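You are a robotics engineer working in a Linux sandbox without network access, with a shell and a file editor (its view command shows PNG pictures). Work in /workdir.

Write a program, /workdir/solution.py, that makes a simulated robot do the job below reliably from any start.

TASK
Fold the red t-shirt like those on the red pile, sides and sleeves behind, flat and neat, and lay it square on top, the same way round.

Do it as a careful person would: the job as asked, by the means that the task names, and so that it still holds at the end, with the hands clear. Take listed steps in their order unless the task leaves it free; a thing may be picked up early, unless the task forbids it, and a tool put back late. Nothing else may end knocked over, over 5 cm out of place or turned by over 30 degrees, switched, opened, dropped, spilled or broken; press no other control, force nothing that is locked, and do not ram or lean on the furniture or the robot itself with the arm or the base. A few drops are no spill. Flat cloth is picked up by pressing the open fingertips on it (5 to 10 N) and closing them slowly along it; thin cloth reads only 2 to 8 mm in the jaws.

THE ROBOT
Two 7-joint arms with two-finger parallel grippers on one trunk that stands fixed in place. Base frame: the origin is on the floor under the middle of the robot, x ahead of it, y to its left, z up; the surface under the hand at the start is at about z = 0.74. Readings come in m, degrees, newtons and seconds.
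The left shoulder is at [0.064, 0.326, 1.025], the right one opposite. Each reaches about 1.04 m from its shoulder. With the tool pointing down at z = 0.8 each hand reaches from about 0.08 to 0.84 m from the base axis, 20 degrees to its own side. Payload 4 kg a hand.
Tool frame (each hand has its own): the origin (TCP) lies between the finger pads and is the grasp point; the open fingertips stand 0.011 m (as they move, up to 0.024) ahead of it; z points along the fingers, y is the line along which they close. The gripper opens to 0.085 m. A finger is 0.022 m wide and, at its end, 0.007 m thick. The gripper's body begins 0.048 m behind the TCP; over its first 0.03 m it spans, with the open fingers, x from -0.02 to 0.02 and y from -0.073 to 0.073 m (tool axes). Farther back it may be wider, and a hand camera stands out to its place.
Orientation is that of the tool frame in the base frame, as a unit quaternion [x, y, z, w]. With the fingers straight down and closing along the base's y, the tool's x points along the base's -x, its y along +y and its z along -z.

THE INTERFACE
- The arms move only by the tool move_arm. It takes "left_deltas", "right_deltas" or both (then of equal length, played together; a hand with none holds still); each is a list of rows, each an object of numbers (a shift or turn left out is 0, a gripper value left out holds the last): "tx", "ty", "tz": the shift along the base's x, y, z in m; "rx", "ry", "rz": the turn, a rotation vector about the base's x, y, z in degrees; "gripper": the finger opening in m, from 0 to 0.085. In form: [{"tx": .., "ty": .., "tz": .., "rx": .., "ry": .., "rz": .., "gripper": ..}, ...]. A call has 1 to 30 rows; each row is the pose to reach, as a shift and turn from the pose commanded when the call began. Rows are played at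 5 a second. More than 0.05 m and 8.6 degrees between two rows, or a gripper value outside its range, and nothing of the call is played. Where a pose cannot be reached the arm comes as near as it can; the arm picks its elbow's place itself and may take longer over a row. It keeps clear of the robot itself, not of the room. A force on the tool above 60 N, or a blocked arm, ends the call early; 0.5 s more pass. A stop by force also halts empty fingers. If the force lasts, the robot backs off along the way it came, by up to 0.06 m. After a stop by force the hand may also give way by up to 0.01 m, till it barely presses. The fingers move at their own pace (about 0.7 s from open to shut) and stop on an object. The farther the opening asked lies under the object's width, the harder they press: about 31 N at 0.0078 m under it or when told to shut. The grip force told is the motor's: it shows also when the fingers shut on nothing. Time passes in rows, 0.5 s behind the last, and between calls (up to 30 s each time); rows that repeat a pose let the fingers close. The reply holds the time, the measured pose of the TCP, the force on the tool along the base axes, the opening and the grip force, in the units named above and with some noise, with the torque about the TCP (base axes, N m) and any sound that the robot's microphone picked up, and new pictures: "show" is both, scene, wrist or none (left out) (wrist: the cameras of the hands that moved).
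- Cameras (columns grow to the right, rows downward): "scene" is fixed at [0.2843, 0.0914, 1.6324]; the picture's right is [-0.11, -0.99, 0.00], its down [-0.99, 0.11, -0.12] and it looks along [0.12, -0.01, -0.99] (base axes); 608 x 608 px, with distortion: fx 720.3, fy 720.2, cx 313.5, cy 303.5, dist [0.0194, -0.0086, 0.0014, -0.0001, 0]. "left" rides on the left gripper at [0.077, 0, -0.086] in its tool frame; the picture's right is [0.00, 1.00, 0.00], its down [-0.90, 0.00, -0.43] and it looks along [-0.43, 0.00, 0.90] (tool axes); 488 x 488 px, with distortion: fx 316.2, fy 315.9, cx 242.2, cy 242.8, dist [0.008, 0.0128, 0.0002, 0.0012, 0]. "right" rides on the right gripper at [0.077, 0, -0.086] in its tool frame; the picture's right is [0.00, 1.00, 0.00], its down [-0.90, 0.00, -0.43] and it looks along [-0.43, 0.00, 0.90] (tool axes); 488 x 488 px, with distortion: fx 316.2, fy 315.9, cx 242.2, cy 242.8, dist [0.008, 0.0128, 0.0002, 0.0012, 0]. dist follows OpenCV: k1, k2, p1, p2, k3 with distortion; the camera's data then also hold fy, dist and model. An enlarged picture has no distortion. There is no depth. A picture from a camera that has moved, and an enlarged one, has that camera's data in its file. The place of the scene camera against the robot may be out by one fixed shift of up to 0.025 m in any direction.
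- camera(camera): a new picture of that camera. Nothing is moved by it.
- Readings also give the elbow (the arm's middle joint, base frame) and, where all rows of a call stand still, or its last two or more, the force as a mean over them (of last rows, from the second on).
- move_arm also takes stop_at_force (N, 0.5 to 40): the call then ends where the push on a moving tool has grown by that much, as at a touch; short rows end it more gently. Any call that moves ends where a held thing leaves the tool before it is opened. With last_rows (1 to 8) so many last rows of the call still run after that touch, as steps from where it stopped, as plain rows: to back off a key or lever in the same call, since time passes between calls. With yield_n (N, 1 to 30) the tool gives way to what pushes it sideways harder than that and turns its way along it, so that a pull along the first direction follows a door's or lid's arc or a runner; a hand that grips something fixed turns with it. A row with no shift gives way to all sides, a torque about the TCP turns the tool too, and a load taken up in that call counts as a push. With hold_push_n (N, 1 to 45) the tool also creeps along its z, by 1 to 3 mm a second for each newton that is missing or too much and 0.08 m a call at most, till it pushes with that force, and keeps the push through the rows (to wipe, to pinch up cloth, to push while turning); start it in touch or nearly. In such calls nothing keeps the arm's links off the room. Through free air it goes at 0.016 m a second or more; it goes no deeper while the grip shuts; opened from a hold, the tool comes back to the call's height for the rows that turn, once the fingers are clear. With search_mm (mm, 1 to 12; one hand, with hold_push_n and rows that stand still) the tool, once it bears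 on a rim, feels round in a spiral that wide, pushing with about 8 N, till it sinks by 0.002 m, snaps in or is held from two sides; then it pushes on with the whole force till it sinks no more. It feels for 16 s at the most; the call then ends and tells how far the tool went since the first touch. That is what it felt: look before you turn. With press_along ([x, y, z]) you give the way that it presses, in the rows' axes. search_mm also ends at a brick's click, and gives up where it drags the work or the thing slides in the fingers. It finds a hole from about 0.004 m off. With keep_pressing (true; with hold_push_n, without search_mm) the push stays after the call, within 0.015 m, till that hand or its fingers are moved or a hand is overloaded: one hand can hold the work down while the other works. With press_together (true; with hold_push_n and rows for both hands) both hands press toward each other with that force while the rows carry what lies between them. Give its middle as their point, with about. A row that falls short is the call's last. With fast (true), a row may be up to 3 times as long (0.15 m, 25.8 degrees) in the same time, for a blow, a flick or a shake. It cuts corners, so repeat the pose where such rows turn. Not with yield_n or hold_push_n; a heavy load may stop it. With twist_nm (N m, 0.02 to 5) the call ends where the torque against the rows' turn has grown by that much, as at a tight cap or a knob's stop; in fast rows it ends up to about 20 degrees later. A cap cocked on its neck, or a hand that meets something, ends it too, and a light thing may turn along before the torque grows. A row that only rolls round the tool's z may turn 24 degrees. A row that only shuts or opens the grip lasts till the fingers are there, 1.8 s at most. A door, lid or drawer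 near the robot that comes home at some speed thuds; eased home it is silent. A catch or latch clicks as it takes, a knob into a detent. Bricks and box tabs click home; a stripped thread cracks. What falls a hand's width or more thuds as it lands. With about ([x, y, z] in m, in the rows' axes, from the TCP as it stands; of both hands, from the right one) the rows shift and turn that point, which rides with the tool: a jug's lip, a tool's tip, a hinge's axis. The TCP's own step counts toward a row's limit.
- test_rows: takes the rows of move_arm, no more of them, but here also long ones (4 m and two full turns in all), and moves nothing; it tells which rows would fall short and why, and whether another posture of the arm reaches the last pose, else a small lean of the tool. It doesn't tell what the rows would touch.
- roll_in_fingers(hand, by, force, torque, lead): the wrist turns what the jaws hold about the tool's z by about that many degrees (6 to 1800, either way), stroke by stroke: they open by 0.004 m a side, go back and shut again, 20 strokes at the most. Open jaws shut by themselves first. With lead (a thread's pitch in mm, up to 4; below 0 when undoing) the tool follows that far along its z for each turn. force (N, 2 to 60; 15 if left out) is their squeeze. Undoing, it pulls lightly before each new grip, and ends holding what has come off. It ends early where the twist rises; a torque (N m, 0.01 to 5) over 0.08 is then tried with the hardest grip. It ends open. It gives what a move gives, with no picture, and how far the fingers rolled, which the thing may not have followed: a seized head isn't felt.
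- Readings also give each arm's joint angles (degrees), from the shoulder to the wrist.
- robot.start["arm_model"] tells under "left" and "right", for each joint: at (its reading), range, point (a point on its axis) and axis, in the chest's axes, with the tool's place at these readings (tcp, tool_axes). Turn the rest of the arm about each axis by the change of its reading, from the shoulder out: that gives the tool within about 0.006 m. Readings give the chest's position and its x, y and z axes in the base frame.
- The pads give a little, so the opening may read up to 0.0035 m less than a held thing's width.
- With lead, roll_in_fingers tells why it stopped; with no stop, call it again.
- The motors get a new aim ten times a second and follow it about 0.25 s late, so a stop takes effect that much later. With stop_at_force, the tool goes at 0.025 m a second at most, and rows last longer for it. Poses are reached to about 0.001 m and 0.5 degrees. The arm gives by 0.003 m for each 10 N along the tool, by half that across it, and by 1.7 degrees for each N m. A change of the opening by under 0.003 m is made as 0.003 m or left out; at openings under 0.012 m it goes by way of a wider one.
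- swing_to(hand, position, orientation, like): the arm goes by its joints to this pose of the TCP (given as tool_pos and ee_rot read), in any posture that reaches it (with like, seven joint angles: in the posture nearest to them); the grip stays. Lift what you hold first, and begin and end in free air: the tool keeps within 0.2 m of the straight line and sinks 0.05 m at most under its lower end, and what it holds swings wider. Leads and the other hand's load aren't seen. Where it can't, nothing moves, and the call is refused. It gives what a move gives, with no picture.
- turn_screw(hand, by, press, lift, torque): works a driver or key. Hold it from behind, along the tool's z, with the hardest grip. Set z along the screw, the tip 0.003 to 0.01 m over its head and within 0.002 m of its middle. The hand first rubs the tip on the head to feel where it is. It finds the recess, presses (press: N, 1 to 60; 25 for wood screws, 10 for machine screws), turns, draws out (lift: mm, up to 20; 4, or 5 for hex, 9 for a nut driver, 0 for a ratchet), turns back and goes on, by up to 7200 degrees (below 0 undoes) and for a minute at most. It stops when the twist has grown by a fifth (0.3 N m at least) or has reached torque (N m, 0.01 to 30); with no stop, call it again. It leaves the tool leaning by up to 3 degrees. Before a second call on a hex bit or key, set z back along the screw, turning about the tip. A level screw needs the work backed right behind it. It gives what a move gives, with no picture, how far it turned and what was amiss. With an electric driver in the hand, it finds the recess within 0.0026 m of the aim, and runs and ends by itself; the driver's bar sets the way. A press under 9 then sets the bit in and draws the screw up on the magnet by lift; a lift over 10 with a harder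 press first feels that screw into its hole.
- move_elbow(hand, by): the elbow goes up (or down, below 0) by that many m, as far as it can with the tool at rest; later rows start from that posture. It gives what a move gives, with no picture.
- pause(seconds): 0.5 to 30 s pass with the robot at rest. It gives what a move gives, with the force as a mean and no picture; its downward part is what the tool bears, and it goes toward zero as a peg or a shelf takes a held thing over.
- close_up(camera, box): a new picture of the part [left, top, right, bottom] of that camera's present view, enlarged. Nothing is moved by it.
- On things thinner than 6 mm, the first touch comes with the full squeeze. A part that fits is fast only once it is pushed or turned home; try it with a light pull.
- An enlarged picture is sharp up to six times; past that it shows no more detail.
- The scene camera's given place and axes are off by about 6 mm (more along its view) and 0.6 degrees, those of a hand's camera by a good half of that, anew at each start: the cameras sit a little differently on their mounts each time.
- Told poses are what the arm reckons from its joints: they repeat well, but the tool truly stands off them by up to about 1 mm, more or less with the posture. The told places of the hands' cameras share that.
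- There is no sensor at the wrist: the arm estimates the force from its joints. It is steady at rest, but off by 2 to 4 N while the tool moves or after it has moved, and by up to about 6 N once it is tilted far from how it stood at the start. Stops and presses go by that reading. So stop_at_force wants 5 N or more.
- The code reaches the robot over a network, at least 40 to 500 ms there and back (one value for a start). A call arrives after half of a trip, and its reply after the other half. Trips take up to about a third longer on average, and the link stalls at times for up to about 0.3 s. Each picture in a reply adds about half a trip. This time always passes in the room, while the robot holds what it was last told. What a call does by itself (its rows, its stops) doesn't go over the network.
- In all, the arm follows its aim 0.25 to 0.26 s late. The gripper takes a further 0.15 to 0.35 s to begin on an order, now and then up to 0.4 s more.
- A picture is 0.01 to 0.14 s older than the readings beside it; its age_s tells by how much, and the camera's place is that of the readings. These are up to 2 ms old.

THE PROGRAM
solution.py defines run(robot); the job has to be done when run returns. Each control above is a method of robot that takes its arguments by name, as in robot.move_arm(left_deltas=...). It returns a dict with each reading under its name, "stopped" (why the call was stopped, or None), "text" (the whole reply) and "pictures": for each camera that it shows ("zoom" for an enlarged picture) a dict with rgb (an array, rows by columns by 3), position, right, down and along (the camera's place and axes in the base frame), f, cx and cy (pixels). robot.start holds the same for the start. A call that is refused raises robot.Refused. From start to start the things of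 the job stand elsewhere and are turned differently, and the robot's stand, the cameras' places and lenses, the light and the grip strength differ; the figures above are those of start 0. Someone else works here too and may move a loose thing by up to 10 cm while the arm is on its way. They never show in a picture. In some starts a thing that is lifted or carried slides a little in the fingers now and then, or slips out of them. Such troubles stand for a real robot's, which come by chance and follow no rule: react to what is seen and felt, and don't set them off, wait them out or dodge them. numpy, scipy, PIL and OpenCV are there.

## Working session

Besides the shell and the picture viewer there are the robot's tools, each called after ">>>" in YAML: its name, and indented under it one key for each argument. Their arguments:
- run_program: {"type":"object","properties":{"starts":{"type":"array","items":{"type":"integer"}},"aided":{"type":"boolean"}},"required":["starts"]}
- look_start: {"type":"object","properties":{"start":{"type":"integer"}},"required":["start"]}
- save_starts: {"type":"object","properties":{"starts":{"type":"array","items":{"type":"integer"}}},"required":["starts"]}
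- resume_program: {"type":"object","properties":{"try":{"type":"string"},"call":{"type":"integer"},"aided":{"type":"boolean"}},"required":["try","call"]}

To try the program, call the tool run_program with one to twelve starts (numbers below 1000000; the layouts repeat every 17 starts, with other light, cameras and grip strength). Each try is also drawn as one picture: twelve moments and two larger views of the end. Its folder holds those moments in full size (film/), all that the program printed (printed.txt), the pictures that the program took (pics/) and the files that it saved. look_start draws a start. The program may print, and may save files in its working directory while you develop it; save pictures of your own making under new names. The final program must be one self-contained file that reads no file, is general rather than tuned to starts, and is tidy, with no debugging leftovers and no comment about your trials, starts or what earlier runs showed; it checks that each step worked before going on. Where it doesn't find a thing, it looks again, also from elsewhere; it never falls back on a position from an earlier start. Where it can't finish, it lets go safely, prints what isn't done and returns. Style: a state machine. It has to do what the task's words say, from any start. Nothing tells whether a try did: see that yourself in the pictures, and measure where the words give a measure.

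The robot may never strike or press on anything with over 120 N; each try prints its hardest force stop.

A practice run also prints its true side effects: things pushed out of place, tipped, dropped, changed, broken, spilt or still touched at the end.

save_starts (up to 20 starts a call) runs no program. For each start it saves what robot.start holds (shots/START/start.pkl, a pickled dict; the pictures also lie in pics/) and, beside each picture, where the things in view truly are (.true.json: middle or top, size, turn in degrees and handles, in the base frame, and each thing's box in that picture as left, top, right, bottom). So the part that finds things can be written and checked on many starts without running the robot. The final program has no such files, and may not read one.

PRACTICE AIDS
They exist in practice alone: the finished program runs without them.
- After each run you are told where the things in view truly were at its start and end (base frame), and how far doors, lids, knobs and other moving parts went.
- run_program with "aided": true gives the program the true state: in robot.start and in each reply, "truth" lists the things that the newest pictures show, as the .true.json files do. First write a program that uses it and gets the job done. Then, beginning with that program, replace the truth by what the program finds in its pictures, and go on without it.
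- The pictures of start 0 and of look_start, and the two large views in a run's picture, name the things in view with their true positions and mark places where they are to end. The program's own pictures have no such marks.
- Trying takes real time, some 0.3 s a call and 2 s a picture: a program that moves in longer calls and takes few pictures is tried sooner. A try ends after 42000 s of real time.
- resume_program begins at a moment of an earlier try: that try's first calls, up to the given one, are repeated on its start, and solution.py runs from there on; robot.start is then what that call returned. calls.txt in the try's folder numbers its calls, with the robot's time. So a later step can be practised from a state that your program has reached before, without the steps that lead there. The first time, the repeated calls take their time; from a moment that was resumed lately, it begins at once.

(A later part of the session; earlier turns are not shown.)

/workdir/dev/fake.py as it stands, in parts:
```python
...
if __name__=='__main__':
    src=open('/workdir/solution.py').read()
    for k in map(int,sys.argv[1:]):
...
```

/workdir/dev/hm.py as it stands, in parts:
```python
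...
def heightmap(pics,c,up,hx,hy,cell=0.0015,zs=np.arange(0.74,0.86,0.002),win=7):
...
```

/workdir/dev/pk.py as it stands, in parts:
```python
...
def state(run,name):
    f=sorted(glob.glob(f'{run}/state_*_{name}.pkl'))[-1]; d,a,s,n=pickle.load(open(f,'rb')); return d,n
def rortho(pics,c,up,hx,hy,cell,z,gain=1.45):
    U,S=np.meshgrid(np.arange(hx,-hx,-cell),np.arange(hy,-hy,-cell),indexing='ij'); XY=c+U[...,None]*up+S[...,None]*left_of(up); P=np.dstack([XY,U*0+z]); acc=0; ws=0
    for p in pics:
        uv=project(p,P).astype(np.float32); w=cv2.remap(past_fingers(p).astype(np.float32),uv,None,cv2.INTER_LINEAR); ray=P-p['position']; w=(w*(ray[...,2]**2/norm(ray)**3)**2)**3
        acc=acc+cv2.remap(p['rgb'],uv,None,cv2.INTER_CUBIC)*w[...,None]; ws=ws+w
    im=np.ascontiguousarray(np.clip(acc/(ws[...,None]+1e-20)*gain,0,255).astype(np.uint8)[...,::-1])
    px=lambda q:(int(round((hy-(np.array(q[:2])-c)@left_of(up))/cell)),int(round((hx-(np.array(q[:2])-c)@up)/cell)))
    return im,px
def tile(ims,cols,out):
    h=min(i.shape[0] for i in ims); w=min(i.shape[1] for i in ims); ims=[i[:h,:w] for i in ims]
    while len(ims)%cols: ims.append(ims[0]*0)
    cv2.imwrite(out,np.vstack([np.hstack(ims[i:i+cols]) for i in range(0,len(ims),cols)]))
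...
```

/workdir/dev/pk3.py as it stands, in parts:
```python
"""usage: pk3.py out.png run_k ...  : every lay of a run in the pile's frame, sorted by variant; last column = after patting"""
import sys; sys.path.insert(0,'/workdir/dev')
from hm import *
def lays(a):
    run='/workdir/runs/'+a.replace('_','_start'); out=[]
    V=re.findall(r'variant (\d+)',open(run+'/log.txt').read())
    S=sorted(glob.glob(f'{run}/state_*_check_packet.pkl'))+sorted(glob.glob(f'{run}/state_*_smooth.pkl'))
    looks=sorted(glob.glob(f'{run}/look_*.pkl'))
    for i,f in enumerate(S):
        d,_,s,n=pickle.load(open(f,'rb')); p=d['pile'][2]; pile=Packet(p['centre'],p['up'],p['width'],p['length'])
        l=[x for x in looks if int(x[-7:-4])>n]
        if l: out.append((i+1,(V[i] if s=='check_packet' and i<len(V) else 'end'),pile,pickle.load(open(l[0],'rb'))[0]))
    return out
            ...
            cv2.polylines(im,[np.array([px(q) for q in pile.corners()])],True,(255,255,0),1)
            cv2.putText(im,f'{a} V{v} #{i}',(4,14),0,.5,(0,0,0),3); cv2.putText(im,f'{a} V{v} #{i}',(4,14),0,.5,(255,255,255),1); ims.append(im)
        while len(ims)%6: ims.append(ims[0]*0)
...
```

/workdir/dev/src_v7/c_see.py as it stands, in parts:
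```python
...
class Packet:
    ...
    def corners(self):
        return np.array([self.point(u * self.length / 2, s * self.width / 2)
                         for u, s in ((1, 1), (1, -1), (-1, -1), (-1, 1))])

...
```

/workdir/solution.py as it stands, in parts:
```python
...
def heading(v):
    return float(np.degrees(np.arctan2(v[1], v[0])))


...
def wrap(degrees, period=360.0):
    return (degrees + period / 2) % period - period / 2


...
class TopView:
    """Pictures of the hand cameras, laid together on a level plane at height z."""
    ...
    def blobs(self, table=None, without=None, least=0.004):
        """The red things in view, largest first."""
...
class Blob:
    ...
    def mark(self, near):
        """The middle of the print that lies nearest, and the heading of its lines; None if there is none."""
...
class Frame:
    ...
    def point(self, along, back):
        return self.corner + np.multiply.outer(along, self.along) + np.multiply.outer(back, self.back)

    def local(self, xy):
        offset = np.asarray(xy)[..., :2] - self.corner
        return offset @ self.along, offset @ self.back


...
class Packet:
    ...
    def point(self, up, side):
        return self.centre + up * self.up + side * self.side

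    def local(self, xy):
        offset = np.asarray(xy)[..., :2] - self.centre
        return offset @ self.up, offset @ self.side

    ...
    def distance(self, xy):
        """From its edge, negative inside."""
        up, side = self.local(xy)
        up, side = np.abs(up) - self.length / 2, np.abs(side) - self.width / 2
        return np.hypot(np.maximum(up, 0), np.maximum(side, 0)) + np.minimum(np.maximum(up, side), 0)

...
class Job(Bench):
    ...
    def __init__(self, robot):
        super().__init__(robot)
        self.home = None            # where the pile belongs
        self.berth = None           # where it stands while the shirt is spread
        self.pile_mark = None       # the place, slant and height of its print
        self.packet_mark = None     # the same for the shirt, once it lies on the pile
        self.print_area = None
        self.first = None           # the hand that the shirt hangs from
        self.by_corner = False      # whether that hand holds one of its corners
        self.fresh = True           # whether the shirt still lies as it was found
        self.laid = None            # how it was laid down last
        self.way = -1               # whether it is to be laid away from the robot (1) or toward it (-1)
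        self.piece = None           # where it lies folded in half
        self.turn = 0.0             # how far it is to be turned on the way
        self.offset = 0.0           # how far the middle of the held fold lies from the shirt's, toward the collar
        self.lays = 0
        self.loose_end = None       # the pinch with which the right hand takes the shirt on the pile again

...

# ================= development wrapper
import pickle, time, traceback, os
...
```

View /workdir/o.png

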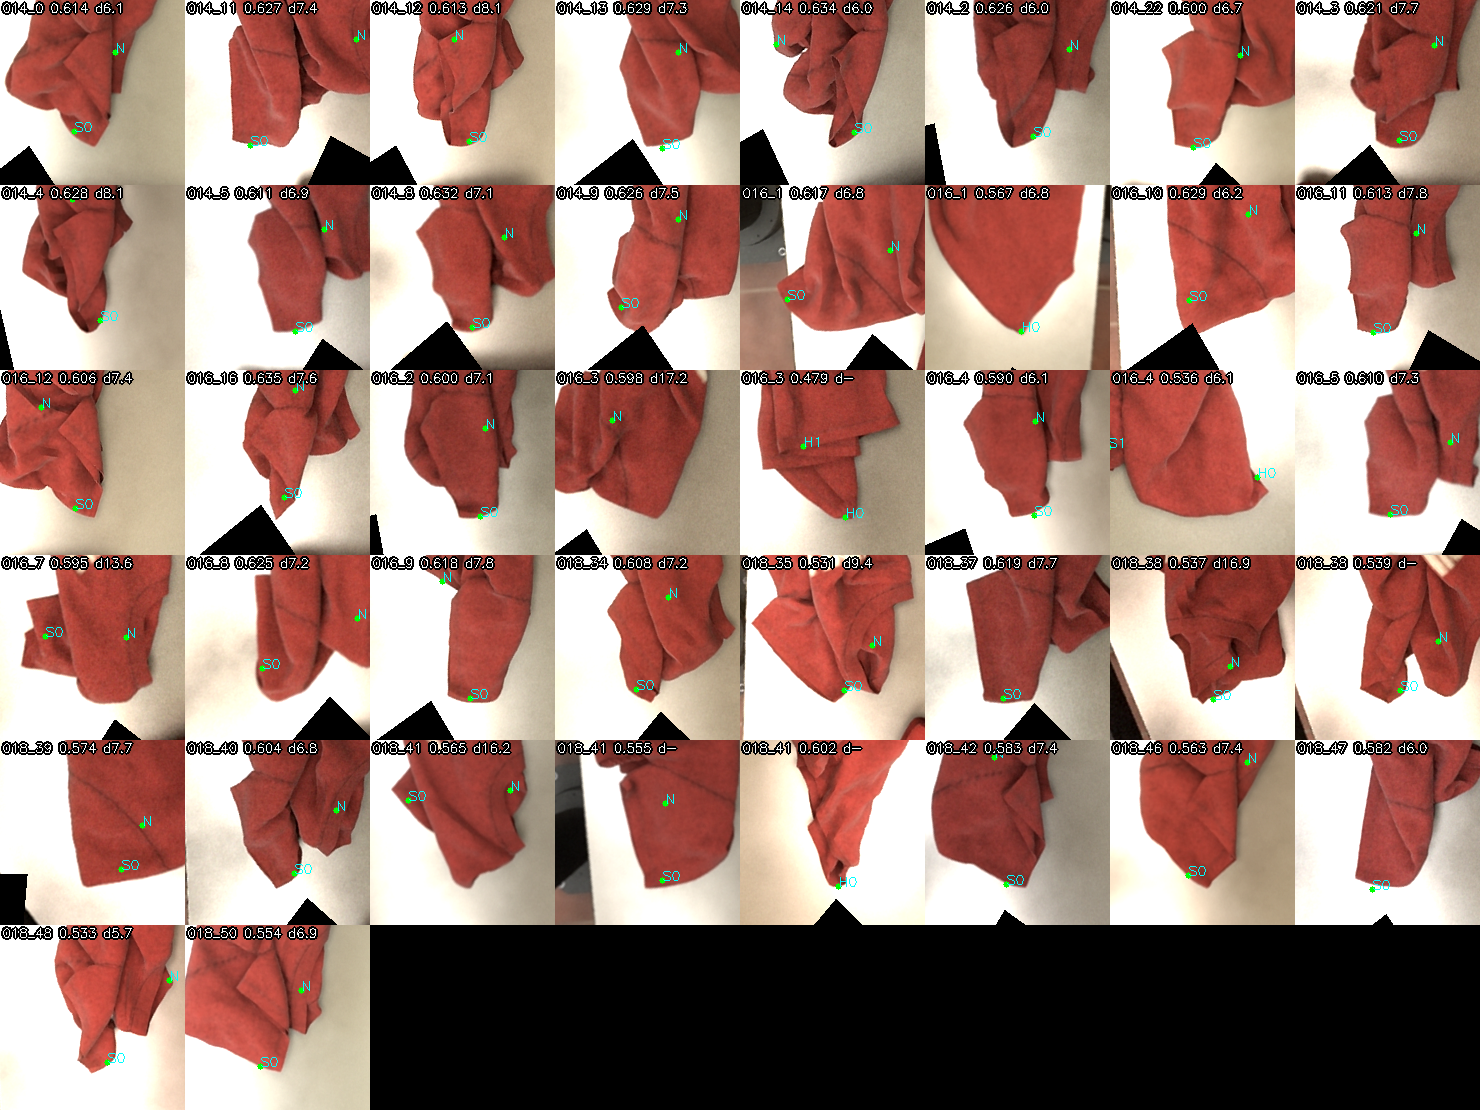

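```bash
cd /workdir; for v in 014 016; do echo "#### $v"; sed -n '/def take_opposite/,/def lay_diagonal/p' dev/solution_$v.py; done; for r in 014_start5 016_start5 018_start38 018_start35 018_start37; do echo $r; sed -n '/== take_opposite/,+7p' runs/$r/log.txt | head -8 | cut -c1-220; done
```

```text
#### 014
    def take_opposite(self):
        """Hangs the shirt from one hand and lays out its lower end; the other hand takes the tip."""
        first, second = self.first, other(self.first)
        plans, tails = [], self.places()
        for angle in range(-45, 46, 15):
            way = toward(heading(self.table.along) + angle) * (-1 if first == "left" else 1)
            cost = (3 * self.beyond(first, tails, 0.76) + 3 * self.beyond(second, tails + 0.12 * way, 0.6)
                    + 3 * self.beyond(first, tails + 0.54 * way, 0.8) + 4 * np.maximum(0.14 - self.room(tails), 0)
                    + 4 * np.maximum(0.05 - self.room(tails + 0.54 * way), 0)
                    + 0.1 * norm(tails + 0.2 * way - [0.45, 0]) + 0.002 * abs(angle))
            plans.append((cost.min(), tails[cost.argmin()], way))
        _, tail, way = min(plans, key=lambda plan: plan[0])
        self.spot = tail + 0.2 * way
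        self.go({first: [self.arms.pose[first].raised(0.1 * (self.arms.pos(first)[2] < self.level + 0.3)),
                         self.carrying(first, tail, 0.83, -way)]}, step=[0.05, 0.09], rest=2)
        self.go({first: self.carrying(first, tail + 0.54 * way, 0.3, -way)}, step=0.06)
        guess = tail + 0.1 * way
        strip = self.cloth(self.look({second: guess}, height=0.33), guess, reach=0.3)
        self.pinch_tip(second, strip.tip(-way)[0], -way)
        if self.by_corner:
            self.way = -1
            return self.lay_diagonal
        self.release([first])
        self.go({first: self.aside(first)})
        self.first, self.by_corner = second, True
        return self.take_opposite

    def lay_diagonal(self):
#### 016
    def take_opposite(self):
        """Hangs the shirt from one hand and lays out its lower end; the other hand takes the tip."""
        first, second = self.first, other(self.first)
        plans, tails = [], self.places()
        for angle in range(-45, 46, 15):
            way = toward(heading(self.table.along) + angle) * (-1 if first == "left" else 1)
            cost = (3 * self.beyond(first, tails, 0.76) + 3 * self.beyond(second, tails + 0.12 * way, 0.6)
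                    + 3 * self.beyond(first, tails + 0.54 * way, 0.8) + 4 * np.maximum(0.14 - self.room(tails), 0)
                    + 4 * np.maximum(0.05 - self.room(tails + 0.54 * way), 0)
                    + 0.1 * norm(tails + 0.2 * way - [0.45, 0]) + 0.002 * abs(angle))
            plans.append((cost.min(), tails[cost.argmin()], way))
        _, tail, way = min(plans, key=lambda plan: plan[0])
        self.spot = tail + 0.2 * way
        self.go({first: [self.arms.pose[first].raised(0.1 * (self.arms.pos(first)[2] < self.level + 0.3)),
                         self.carrying(first, tail, 0.812, -way)]}, step=[0.05, 0.09], rest=2)
        self.go({first: self.carrying(first, tail + 0.54 * way, 0.282, -way)}, step=0.06)
        guess = tail + 0.1 * way
        strip = self.cloth(self.look({second: guess}, height=0.33), guess, reach=0.3)
        self.pinch_tip(second, strip.tip(-way)[0], -way)
        if self.by_corner:
            self.way = -1
            return self.lay_diagonal
        self.release([first])
        self.go({first: self.aside(first)})
        self.first, self.by_corner = second, True
        return self.take_opposite

    def lay_diagonal(self):
014_start5
== take_opposite
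11 42.3s/1167 move14 l[0.4347,0.0072,1.5693] w3.2 F[-1.9,1.7,-3.3] g22 J[24,7,-26,27,11,83,47] 
      T neck[0.508,-0.055,0.895] own[[0.454,0.001,1.554],[0.5,0.031,1.155],[0.403,-0.056,0.811],[0.472,-0.009,1.04]] top1.58 open0.07
12 46.5s/1459 move13 l[0.4388,0.5463,1.0404] w2.7 F[1.4,1.0,-0.8] g22 J[-31,18,-1,86,0,76,120] 
      T neck[0.468,0.065,0.742] own[[0.439,0.556,1.016],[0.447,0.373,0.742],[0.423,-0.065,0.743],[0.472,0.284,0.741]] top1.03 open0.27
13 49.7s/1649 move7 r[0.4344,0.1032,1.0699] w85.3 F[-0.9,0.1,0.2] g0 J[38,32,-21,61,12,80,-8] 
      T neck[0.468,0.065,0.742] own[[0.439,0.556,1.017],[0.447,0.373,0.742],[0.423,-0.065,0.743],[0.472,0.284,0.741]] top1.03 open0.27
14 52.0s/1772 move3 r[0.3985,-0.0622,0.8809] w85.3 F[0.6,-1.0,0.5] g0 J[18,31,-29,103,18,51,34] 
016_start5
== take_opposite
10 36.0s/646 move14 l[0.423,0.0176,1.5585] w2.7 F[-0.9,0.6,-1.4] g22 J[24,7,-27,26,10,87,47] 
      T neck[0.488,-0.085,0.878] own[[0.442,0.012,1.542],[0.545,0.019,1.144],[0.4,0.016,0.789],[0.464,-0.006,1.018]] top1.56 open0.08
11 39.5s/831 move13 l[0.4365,0.5478,1.0396] w2.7 F[0.2,2.0,-1.3] g22 J[-30,18,0,86,0,76,121] 
      T neck[0.453,0.027,0.742] own[[0.437,0.557,1.015],[0.427,0.436,0.742],[0.365,-0.055,0.743],[0.465,0.291,0.741]] top1.028 open0.26
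12 42.0s/947 move7 r[0.4336,0.1073,1.0697] w85.3 F[-0.5,-1.0,-0.9] g0 J[39,32,-21,61,12,80,-8] 
      T neck[0.453,0.027,0.742] own[[0.437,0.556,1.015],[0.427,0.436,0.742],[0.365,-0.055,0.743],[0.465,0.291,0.741]] top1.028 open0.26
13 43.6s/1021 move3 r[0.3621,-0.0589,0.8815] w85.3 F[1.0,-1.0,2.0] g0 J[21,28,-29,108,18,48,31] 
018_start38
== take_opposite
13 43.3s/1100 move14 l[0.3121,-0.4189,1.548] w4.0 F[2.4,-0.9,-1.4] g22 J[67,31,-15,27,17,33,27] 
      T neck[0.292,-0.53,0.883] own[[0.326,-0.443,1.542],[0.352,-0.535,1.149],[0.282,-0.423,0.793],[0.325,-0.428,1.028]] top1.568 open0.08
14 48.1s/1340 move17 l[0.5005,0.2373,1.0591] w4.0 F[-0.1,0.4,-0.9] g23 J[4,20,-11,80,4,80,90] 
      T neck[0.344,-0.23,0.778] own[[0.504,0.244,1.031],[0.528,0.139,0.742],[0.307,-0.26,0.741],[0.415,-0.004,0.741]] top1.053 open0.24
15 50.8s/1459 move6 r[0.3872,-0.187,1.0696] w85.1 F[-0.8,0.1,1.1] g0 J[8,1,-16,102,0,69,0] 
      T neck[0.344,-0.23,0.778] own[[0.504,0.244,1.031],[0.528,0.139,0.742],[0.307,-0.26,0.741],[0.415,-0.004,0.741]] top1.053 open0.24
16 52.4s/1534 move4 r[0.297,-0.2414,0.8805] w85.1 F[0.9,-0.7,0.5] g0 J[12,14,-20,129,16,46,31] 
018_start35
== take_opposite
12 43.8s/1074 move14 l[0.4552,-0.1621,1.5555] w3.5 F[2.5,0.4,-2.6] g19 J[42,18,-24,26,17,66,35] 
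      T neck[0.549,-0.272,0.894] own[[0.474,-0.171,1.538],[0.472,-0.132,1.135],[0.464,-0.29,0.807],[0.432,-0.218,1.042]] top1.568 open0.09
13 48.0s/1307 move17 l[0.4687,0.5246,1.057] w3.2 F[0.4,-0.9,0.8] g20 J[-31,20,-8,80,2,80,114] 
      T neck[0.53,0.068,0.757] own[[0.469,0.537,1.033],[0.476,0.41,0.741],[0.494,0.008,0.741],[0.446,0.278,0.741]] top1.047 open0.25
14 51.2s/1476 move7 r[0.4669,0.0819,1.07] w85.3 F[1.2,0.4,0.1] g0 J[34,33,-23,60,13,81,-8] 
      T neck[0.53,0.068,0.757] own[[0.47,0.536,1.034],[0.476,0.41,0.741],[0.494,0.008,0.741],[0.446,0.278,0.741]] top1.048 open0.25
15 53.5s/1605 move4 r[0.4779,-0.0046,0.8811] w85.3 F[0.6,-0.5,-0.1] g0 J[21,42,-30,82,22,62,35] 
018_start37
== take_opposite
10 32.6s/602 move15 l[0.4661,-0.1762,1.5556] w3.0 F[3.7,-1.7,-0.4] g41 J[47,18,-9,26,6,62,37] 
      T neck[0.541,-0.278,0.867] own[[0.479,-0.193,1.55],[0.539,-0.142,1.136],[0.419,-0.216,0.79],[0.476,-0.204,1.007]] top1.566 open0.08
11 37.4s/825 move17 l[0.474,0.5077,1.0586] w2.2 F[0.4,1.3,-1.5] g42 J[-15,19,12,81,-4,80,117] 
      T neck[0.551,0.085,0.742] own[[0.474,0.506,1.036],[0.509,0.328,0.742],[0.445,-0.107,0.75],[0.49,0.162,0.756]] top1.05 open0.27
12 40.4s/961 move7 r[0.477,0.069,1.0701] w85.1 F[1.3,0.7,0.4] g0 J[33,32,-21,60,13,80,-7] 
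      T neck[0.551,0.085,0.742] own[[0.475,0.506,1.035],[0.509,0.328,0.742],[0.445,-0.107,0.75],[0.49,0.162,0.756]] top1.049 open0.27
13 42.7s/1059 move4 r[0.463,-0.109,0.8808] w85.1 F[1.3,0.6,-1.4] g0 J[7,35,-32,97,22,54,42] 
```

```bash
cd /workdir; cat > dev/hm2.py <<'E'
import sys; sys.path.insert(0,'/workdir/dev')
from pk3 import *
ims=[]
for a in sys.argv[1:]:
    for i,v,pile,pics in lays(a):
        H,Q=heightmap(pics,pile.centre,pile.up,0.23,0.2,cell=0.0016,win=5)
        col=cv2.applyColorMap(np.clip((H-0.77)/0.06*255,0,255).astype(np.uint8),cv2.COLORMAP_TURBO); col[Q<0.1]=0
        im,px=rortho(pics[:1],pile.centre,pile.up,0.23,0.2,0.0016,0.796)
        cv2.polylines(col,[np.array([px(q) for q in pile.corners()])],True,(255,255,255),1)
        cv2.putText(col,f'{a} V{v} #{i}',(4,14),0,.5,(255,255,255),1); ims.append(col)
tile(ims,6,'/workdir/o.png')
E
time python3 dev/hm2.py 018_34 018_37 018_39 018_42
```

```text
real	0m22.274s
user	0m21.527s
sys	0m0.423s
```

View /workdir/o.png

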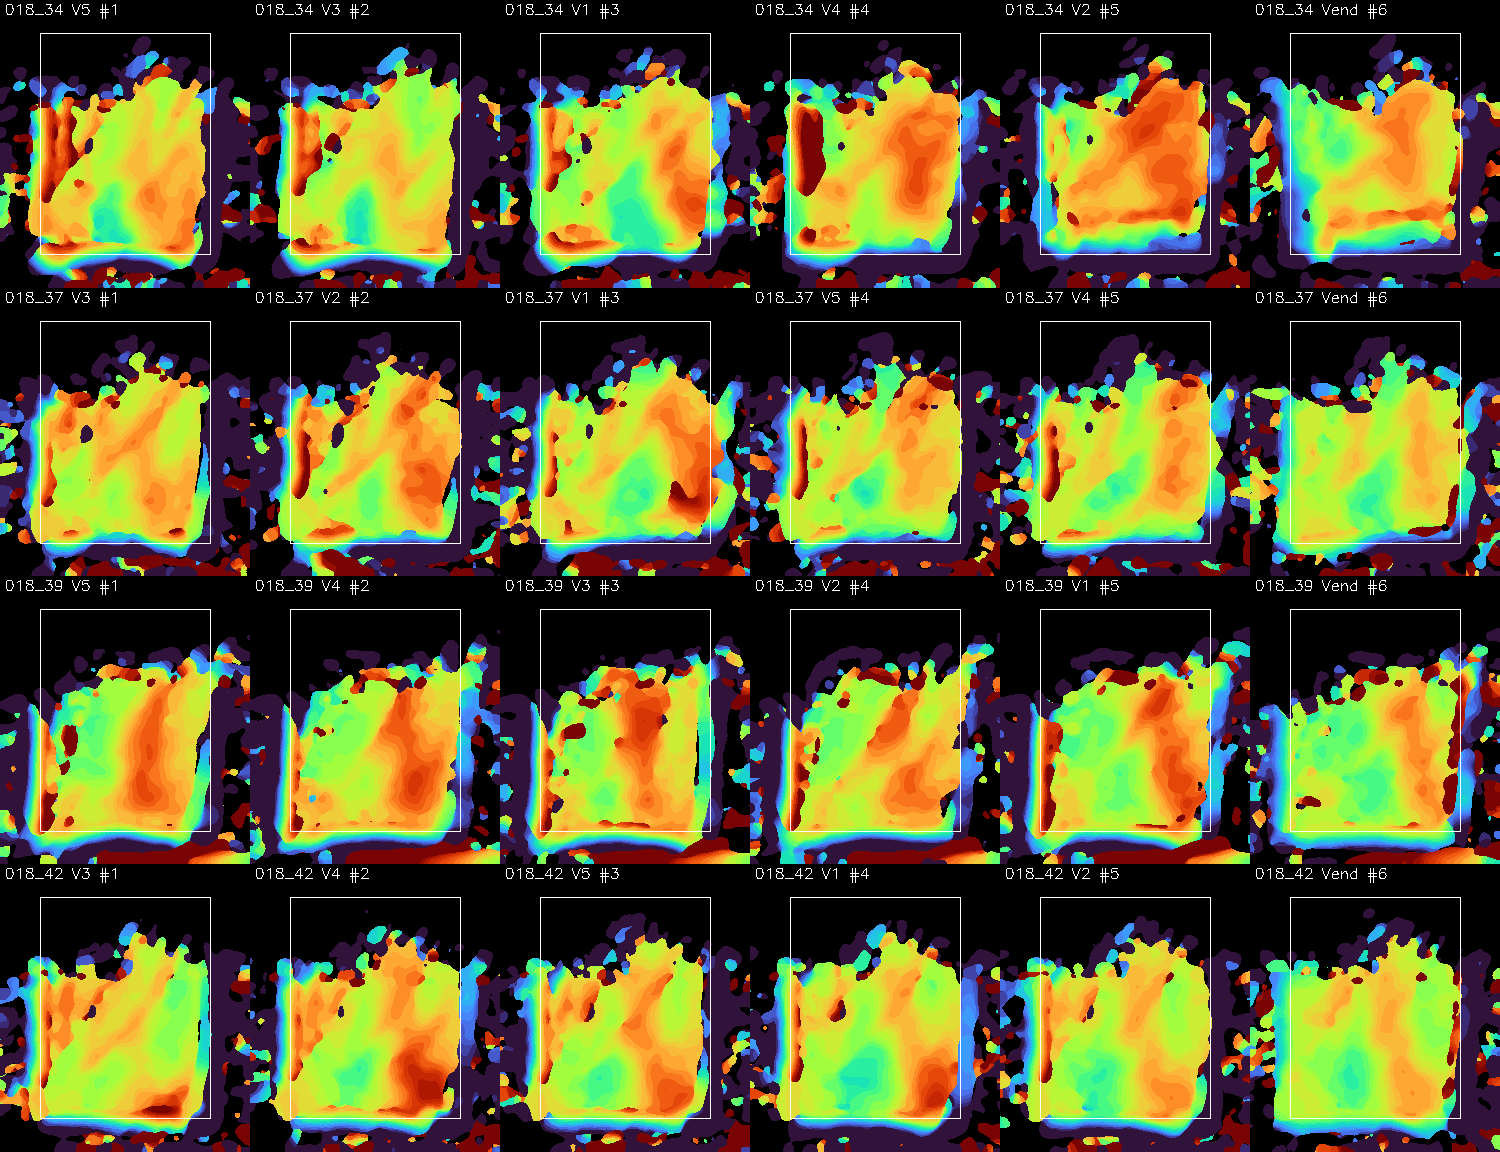

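```bash
cd /workdir; for f in runs/01[0-8]_start*/log.txt; do if grep -q 'print 0.0 area\|print 0.000[0-4]' $f; then echo "## $f"; grep -E '^==|sides|SETB|lane' $f | cut -c1-150 | tr '\n' ' ' | sed 's/   */ /g' | cut -c1-900; echo; fi; done
```

```text
## runs/010_start6/log.txt
== survey == take_corner == take_opposite == lay_diagonal lane (-1, 0.68, 0.56, 0.76) [0.336 0.317] 0 travel 0.56 == inspect sides [(6.8, False, -48, 42), (15.7, False, -71, 19), (31.9, False, -51, -141)] print 0.0043 area 0.198 SETBACK the fingers did not meet the table == inspect sides [(7.1, False, -48, 42), (14.0, False, -72, 18), (31.7, False, -51, -141)] print 0.0044 area 0.2 == lay_by_side lane (np.float64(1.0), 0.64, 0.53, 0.85) [0.861 0.257] 0 travel 0.53 SETBACK the cloth slipped out of the right hand == take_opposite == take_opposite == lay_diagonal lane (-1, 0.68, 0.56, 0.76) [0.336 0.317] 0 travel 0.56 == inspect sides [(18.3, False, 46, -44), (18.6, False, 57, -33), (18.9, False, 70, -20)] print 0.0001 area 0.148 == take_corner == take_opposite 

## runs/016_start1/log.txt
== survey == make_room == take_corner == take_opposite SETBACK the cloth slipped out of the left hand == inspect sides [(44.7, False, -154, -64), (45.1, False, 105, 15), (45.4, False, 104, 14)] print 0.0003 area 0.046 == take_corner == take_opposite == take_opposite == lay_diagonal lane (-1, 0.68, 0.56, 0.76) [0.375 0.362] -5 travel 0.51 == inspect sides [(6.8, False, -60, 30), (15.8, False, -81, 9), (19.3, False, 47, -43)] print 0.0048 area 0.193 

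## runs/018_start38/log.txt
== survey == make_room == take_corner == take_opposite == lay_diagonal lane (-1, 0.68, 0.56, 0.76) [ 0.315 -0.132] 0 travel 0.56 == inspect sides [(16.9, False, 61, -29), (19.2, False, 69, -21), (20.0, False, 54, -36)] print 0.0 area 0.14 == lay_diagonal lane (1, 0.68, 0.56, 0.76) [ 0.81 -0.117] 0 travel 0.55 == inspect sides [(17.9, False, 110, -160), (18.5, False, 124, -146), (20.7, False, 102, -168)] print 0.0016 area 0.134 == take_corner == take_opposite 
```

```bash
cd /workdir; for f in runs/01[68]_start*/log.txt; do echo "$(basename $(dirname $f)) $(grep -E 'SETB' $f | sort | uniq -c | tr '\n' ';') | $(grep -E '^   half [-0-9]' $f | head -1 | cut -c1-130) | $(grep -E 'half line' $f | cut -c12-45 | tr '\n' ';')"; done
```

```text
016_start1       1 SETBACK the cloth slipped out of the left hand; |  | 
016_start10  |    half 22 0.002 0.0007 [ 0.35  -0.015] [0.318 0.32  0.346 0.35  0.321 0.298] [0.23  0.244] | e 0.68 -2.1 [0.468 0.454] [[0.905,;
016_start11  |    half 31 0.005 0.0012 [ 0.361 -0.008] [0.305 0.321 0.353 0.364 0.325 0.299] [0.214 0.232] | e 0.674 -1.6 [0.438 0.445] [[0.866;
016_start12  |  | e 0.671 -3.9 [0.446 0.408] [[0.895;
016_start16  |    half 19 0.004 0.0012 [ 0.36  -0.014] [0.303 0.319 0.359 0.356 0.329 0.306] [0.235 0.238] | e 0.669 -2.8 [0.451 0.447] [[0.882;
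016_start2  |    half 92 0.006 0.0008 [ 0.346 -0.023] [0.302 0.322 0.352 0.338 0.311 0.302] [0.225 0.246] | e 0.678 -1.6 [0.444 0.453] [[0.858;
016_start3  |  | 
016_start4       1 SETBACK the cloth slipped out of the left hand; |  | 
016_start5  |    half 29 0.004 0.001 [ 0.372 -0.002] [0.316 0.333 0.365 0.372 0.337 0.304] [0.229 0.222] | e 0.678 -3.9 [0.456 0.406] [[0.879;e 0.679 -2.3 [0.443 0.44 ] [[0.731;
016_start7  |  | 
016_start8  |    half 25 0.009 0.0009 [ 0.354 -0.01 ] [0.298 0.322 0.348 0.356 0.321 0.293] [0.231 0.242] | e 0.679 -3.0 [0.46  0.445] [[0.898;
016_start9       1 SETBACK the fingers pinched too little; |    half 19 0.001 0.001 [ 0.372 -0.015] [0.314 0.336 0.367 0.374 0.337 0.309] [0.222 0.243] | e 0.681 -3.0 [0.474 0.462] [[0.899;
018_start34       1 SETBACK a hand fell short; |    half 23 0.002 0.0011 [ 0.361 -0.009] [0.305 0.324 0.351 0.366 0.335 0.314] [0.226 0.243] | e 0.676 -3.1 [0.461 0.445] [[0.882;
018_start35       6 SETBACK the cloth lies out of reach; |  | 
018_start37  |    half 26 0.005 0.001 [ 0.367 -0.008] [0.312 0.334 0.361 0.365 0.334 0.308] [0.228 0.237] | e 0.68 -2.3 [0.45  0.435] [[0.87, ;
018_start38  |  | 
018_start39  |    half 29 0.002 0.0008 [ 0.365 -0.013] [0.311 0.327 0.356 0.369 0.334 0.304] [0.219 0.242] | e 0.677 -1.8 [0.466 0.463] [[0.876;
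018_start40  |    half 26 0.003 0.0006 [ 0.369 -0.002] [0.306 0.332 0.361 0.371 0.337 0.315] [0.228 0.246] | e 0.678 3.0 [0.461 0.448] [[0.88, ;
018_start41  |  | 
018_start42  |    half 25 0.002 0.0009 [ 0.36  -0.002] [0.301 0.325 0.352 0.363 0.331 0.306] [0.229 0.241] | e 0.675 -4.5 [0.468 0.441] [[0.901;
018_start46  |    half 32 0.002 0.0009 [ 0.36  -0.015] [0.308 0.333 0.362 0.355 0.324 0.294] [0.218 0.236] | e 0.679 -2.5 [0.443 0.411] [[0.891;
018_start47  |    half 21 0.007 0.001 [ 0.366 -0.002] [0.305 0.33  0.359 0.368 0.334 0.309] [0.225 0.242] | e 0.683 -1.2 [0.446 0.433] [[0.86,;
018_start48       1 SETBACK a hand fell short; |    half 25 0.007 0.0008 [0.373 0.   ] [0.313 0.337 0.364 0.377 0.339 0.314] [0.223 0.249] | e 0.683 -2.5 [0.464 0.456] [[0.898;
018_start50       1 SETBACK the fingers pinched too little; |    half 21 0.001 0.0011 [ 0.374 -0.017] [0.327 0.346 0.377 0.364 0.336 0.309] [0.242 0.233] | e 0.672 -2.0 [0.468 0.447] [[0.898;
```

```bash
cd /workdir; cat > dev/feat.py <<'E'
import sys; sys.path.insert(0,'/workdir/dev')
from pk3 import *
exec(open('/workdir/solution.py').read().split('# ================= development')[0])
for a in sys.argv[1:]:
    run='/workdir/runs/'+a.replace('_','_start'); d,n=state(run,'check_packet'); pm=d['pile_mark']
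    print(a,'pile mark',np.round(pm[0],3),round(pm[1],1))
    for i,v,pile,pics in lays(a):
        b=TopView(pics[:1],0.74+0.052,pile.centre-0.32,pile.centre+0.32,0.002).blobs()[0]
        u,s=pile.local(b.outline); body=np.abs(u)<0.14
        r=(s<0)&body; fit=np.polyfit(u[r],s[r],1); bow=np.abs(s[r]-np.polyval(fit,u[r])).max()
        bm=TopView(pics[:1],0.74+0.065,pile.centre-0.32,pile.centre+0.32,0.002).blobs()[0]
        m=bm.mark(pile.point(-0.02,0)); pl=np.array(pile.local(m[0]))-pm[0]; sl=wrap(m[1]-heading(pile.side)-pm[1],180)
        print(f'  #{i} V{v:3} R {-s.min()-pile.width/2:+.3f} L {s.max()-pile.width/2:+.3f} top {u.max()-pile.length/2:+.3f} bot {-u.min()-pile.length/2:+.3f} dist {pile.distance(b.outline).max():.3f} bow {bow:.3f} print {pl[0]:+.3f} {pl[1]:+.3f} {sl:+.1f} area {bm.print_area/d["print_area"]:.2f}')
E
python3 dev/feat.py 018_34 018_37 018_39 018_40 018_42 018_46 018_47 018_48 018_50
```

```text
018_34 pile mark [-0.03   0.002] -6.6
  #1 V5   R +0.005 L +0.006 top +0.017 bot +0.006 dist 0.017 bow 0.012 print +0.014 -0.004 +8.2 area 0.80
  #2 V3   R +0.005 L +0.002 top +0.015 bot +0.009 dist 0.015 bow 0.010 print +0.013 -0.004 +4.3 area 0.85
  #3 V1   R +0.015 L -0.002 top +0.016 bot +0.004 dist 0.016 bow 0.006 print +0.015 +0.000 +14.5 area 0.78
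  #4 V4   R +0.013 L -0.005 top +0.020 bot +0.001 dist 0.020 bow 0.006 print +0.018 -0.009 +12.0 area 0.82
  #5 V2   R +0.007 L -0.001 top +0.027 bot -0.008 dist 0.027 bow 0.010 print +0.022 -0.006 +16.1 area 0.83
  #6 Vend R +0.009 L +0.012 top +0.028 bot -0.005 dist 0.028 bow 0.011 print +0.022 -0.014 +9.1 area 0.84
018_37 pile mark [-0.03   0.002] -5.4
  #1 V3   R +0.006 L +0.003 top +0.019 bot +0.001 dist 0.019 bow 0.011 print +0.011 +0.001 +2.6 area 0.80
  #2 V2   R +0.007 L -0.000 top +0.019 bot +0.001 dist 0.019 bow 0.004 print +0.010 -0.000 +6.3 area 0.76
  #3 V1   R +0.021 L -0.002 top +0.017 bot +0.000 dist 0.021 bow 0.010 print +0.011 -0.001 +10.5 area 0.75
  #4 V5   R +0.005 L -0.001 top +0.017 bot +0.002 dist 0.017 bow 0.005 print +0.011 +0.002 +11.6 area 0.71
  #5 V4   R +0.016 L -0.002 top +0.019 bot +0.005 dist 0.019 bow 0.009 print +0.013 -0.002 +12.6 area 0.78
  #6 Vend R +0.018 L +0.002 top +0.021 bot +0.005 dist 0.021 bow 0.007 print +0.015 -0.002 +10.7 area 0.78
018_39 pile mark [-0.03   0.002] -5.6
  #1 V5   R +0.016 L +0.011 top +0.006 bot +0.014 dist 0.016 bow 0.007 print -0.003 -0.004 +1.9 area 0.82
  #2 V4   R +0.012 L +0.012 top +0.007 bot +0.016 dist 0.016 bow 0.005 print -0.003 -0.001 +3.9 area 0.78
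  #3 V3   R +0.004 L +0.009 top +0.005 bot +0.018 dist 0.018 bow 0.010 print -0.004 +0.001 -0.3 area 0.79
  #4 V2   R +0.008 L +0.009 top +0.010 bot +0.012 dist 0.013 bow 0.004 print -0.003 +0.001 +6.2 area 0.80
  #5 V1   R +0.021 L +0.009 top +0.005 bot +0.016 dist 0.021 bow 0.002 print -0.004 +0.004 +5.1 area 0.76
  #6 Vend R +0.020 L +0.014 top +0.005 bot +0.009 dist 0.020 bow 0.002 print -0.004 +0.004 +3.4 area 0.80
018_40 pile mark [-0.031  0.002] -5.9
  #1 V1   R +0.010 L -0.001 top +0.019 bot -0.007 dist 0.019 bow 0.007 print +0.017 -0.002 +6.4 area 0.81
  #2 V2   R +0.012 L +0.001 top +0.017 bot -0.002 dist 0.017 bow 0.004 print +0.014 -0.003 +7.3 area 0.80
  #3 V3   R +0.006 L +0.002 top +0.015 bot +0.004 dist 0.015 bow 0.008 print +0.008 -0.004 +4.4 area 0.84
  #4 V4   R +0.020 L +0.004 top +0.015 bot +0.006 dist 0.020 bow 0.003 print +0.006 -0.002 +4.8 area 0.81
  #5 V5   R +0.014 L +0.008 top +0.012 bot +0.010 dist 0.014 bow 0.004 print +0.003 -0.002 +6.5 area 0.79
  #6 Vend R +0.015 L +0.012 top +0.013 bot +0.009 dist 0.015 bow 0.003 print +0.004 -0.003 +4.5 area 0.82
018_42 pile mark [-0.031  0.002] -5.3
  #1 V3   R +0.005 L +0.007 top +0.011 bot +0.007 dist 0.011 bow 0.012 print +0.011 -0.006 +3.5 area 0.79
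  #2 V4   R +0.012 L +0.007 top +0.007 bot +0.004 dist 0.012 bow 0.005 print +0.009 -0.005 +1.4 area 0.79
  #3 V5   R +0.003 L +0.007 top +0.009 bot +0.002 dist 0.009 bow 0.007 print +0.010 -0.004 -1.2 area 0.77
  #4 V1   R +0.011 L +0.005 top +0.007 bot +0.006 dist 0.011 bow 0.004 print +0.011 -0.006 +1.9 area 0.79
  #5 V2   R +0.003 L +0.005 top +0.005 bot +0.008 dist 0.008 bow 0.005 print +0.008 -0.003 -0.8 area 0.80
  #6 Vend R +0.003 L +0.007 top +0.005 bot +0.006 dist 0.007 bow 0.004 print +0.009 -0.004 -2.6 area 0.83
018_46 pile mark [-0.031  0.002] -5.5
  #1 V2   R +0.007 L -0.001 top +0.013 bot +0.006 dist 0.013 bow 0.008 print +0.008 -0.002 -1.4 area 0.85
  #2 V4   R +0.012 L -0.003 top +0.016 bot +0.006 dist 0.016 bow 0.006 print +0.010 -0.004 +3.6 area 0.82
  #3 V1   R +0.015 L -0.003 top +0.013 bot +0.006 dist 0.015 bow 0.005 print +0.008 -0.003 +2.0 area 0.80
  #4 V3   R +0.006 L -0.003 top +0.014 bot +0.007 dist 0.014 bow 0.011 print +0.007 -0.002 +4.1 area 0.79
  #5 V5   R +0.011 L -0.003 top +0.014 bot +0.007 dist 0.014 bow 0.004 print +0.008 -0.002 +6.6 area 0.75
  #6 Vend R +0.013 L +0.004 top +0.017 bot +0.006 dist 0.017 bow 0.005 print +0.010 -0.004 +3.7 area 0.80
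018_47 pile mark [-0.03   0.001] -6.0
  #1 V3   R +0.006 L +0.003 top +0.016 bot +0.005 dist 0.016 bow 0.014 print +0.012 -0.013 +8.4 area 0.76
  #2 V5   R +0.006 L +0.001 top +0.018 bot +0.005 dist 0.018 bow 0.005 print +0.016 -0.017 +0.7 area 0.74
  #3 V2   R +0.006 L +0.001 top +0.018 bot +0.005 dist 0.018 bow 0.004 print +0.015 -0.016 +1.8 area 0.76
  #4 V4   R +0.008 L +0.001 top +0.018 bot +0.005 dist 0.018 bow 0.002 print +0.017 -0.016 +1.7 area 0.79
  #5 V1   R +0.009 L -0.001 top +0.014 bot +0.005 dist 0.014 bow 0.005 print +0.017 -0.015 +2.1 area 0.79
  #6 Vend R +0.010 L +0.012 top +0.018 bot +0.003 dist 0.018 bow 0.005 print +0.018 -0.014 +2.9 area 0.82
018_48 pile mark [-0.03   0.002] -6.0
  #1 V4   R +0.006 L +0.006 top +0.012 bot +0.009 dist 0.012 bow 0.003 print +0.008 -0.010 +5.6 area 0.82
  #2 V1   R +0.009 L +0.006 top +0.013 bot +0.007 dist 0.013 bow 0.003 print +0.009 -0.007 +9.6 area 0.78
  #3 V3   R +0.005 L +0.005 top +0.007 bot +0.011 dist 0.011 bow 0.011 print +0.004 -0.006 +5.1 area 0.81
  #4 V5   R +0.004 L +0.005 top +0.008 bot +0.009 dist 0.009 bow 0.007 print +0.007 -0.006 +2.7 area 0.81
  #5 V2   R +0.003 L +0.007 top +0.006 bot +0.010 dist 0.011 bow 0.009 print +0.005 -0.003 +1.4 area 0.80
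  #6 Vend R +0.004 L +0.008 top +0.009 bot +0.010 dist 0.010 bow 0.002 print +0.007 -0.007 +0.4 area 0.83
018_50 pile mark [-0.031  0.002] -5.2
  #1 V1   R +0.002 L +0.012 top +0.016 bot +0.011 dist 0.016 bow 0.004 print +0.028 -0.006 +3.5 area 0.86
  #2 V4   R +0.011 L +0.013 top +0.014 bot +0.015 dist 0.015 bow 0.004 print +0.024 -0.005 +1.3 area 0.83
  #3 V2   R +0.005 L +0.012 top +0.009 bot +0.014 dist 0.014 bow 0.003 print +0.022 -0.006 -3.8 area 0.83
  #4 V5   R +0.003 L +0.014 top +0.011 bot +0.021 dist 0.021 bow 0.008 print +0.022 -0.004 -2.9 area 0.82
  #5 V3   R +0.001 L +0.015 top +0.012 bot +0.026 dist 0.026 bow 0.008 print +0.021 -0.002 -0.5 area 0.82
  #6 Vend R -0.003 L +0.020 top +0.016 bot +0.024 dist 0.024 bow 0.004 print +0.021 -0.004 +1.7 area 0.85
```

```bash
cd /workdir; CELL=0.0016 SORT=0 python3 dev/pk3.py o.png 018_46 018_47 018_48 018_50
```

```text
(no output)
```

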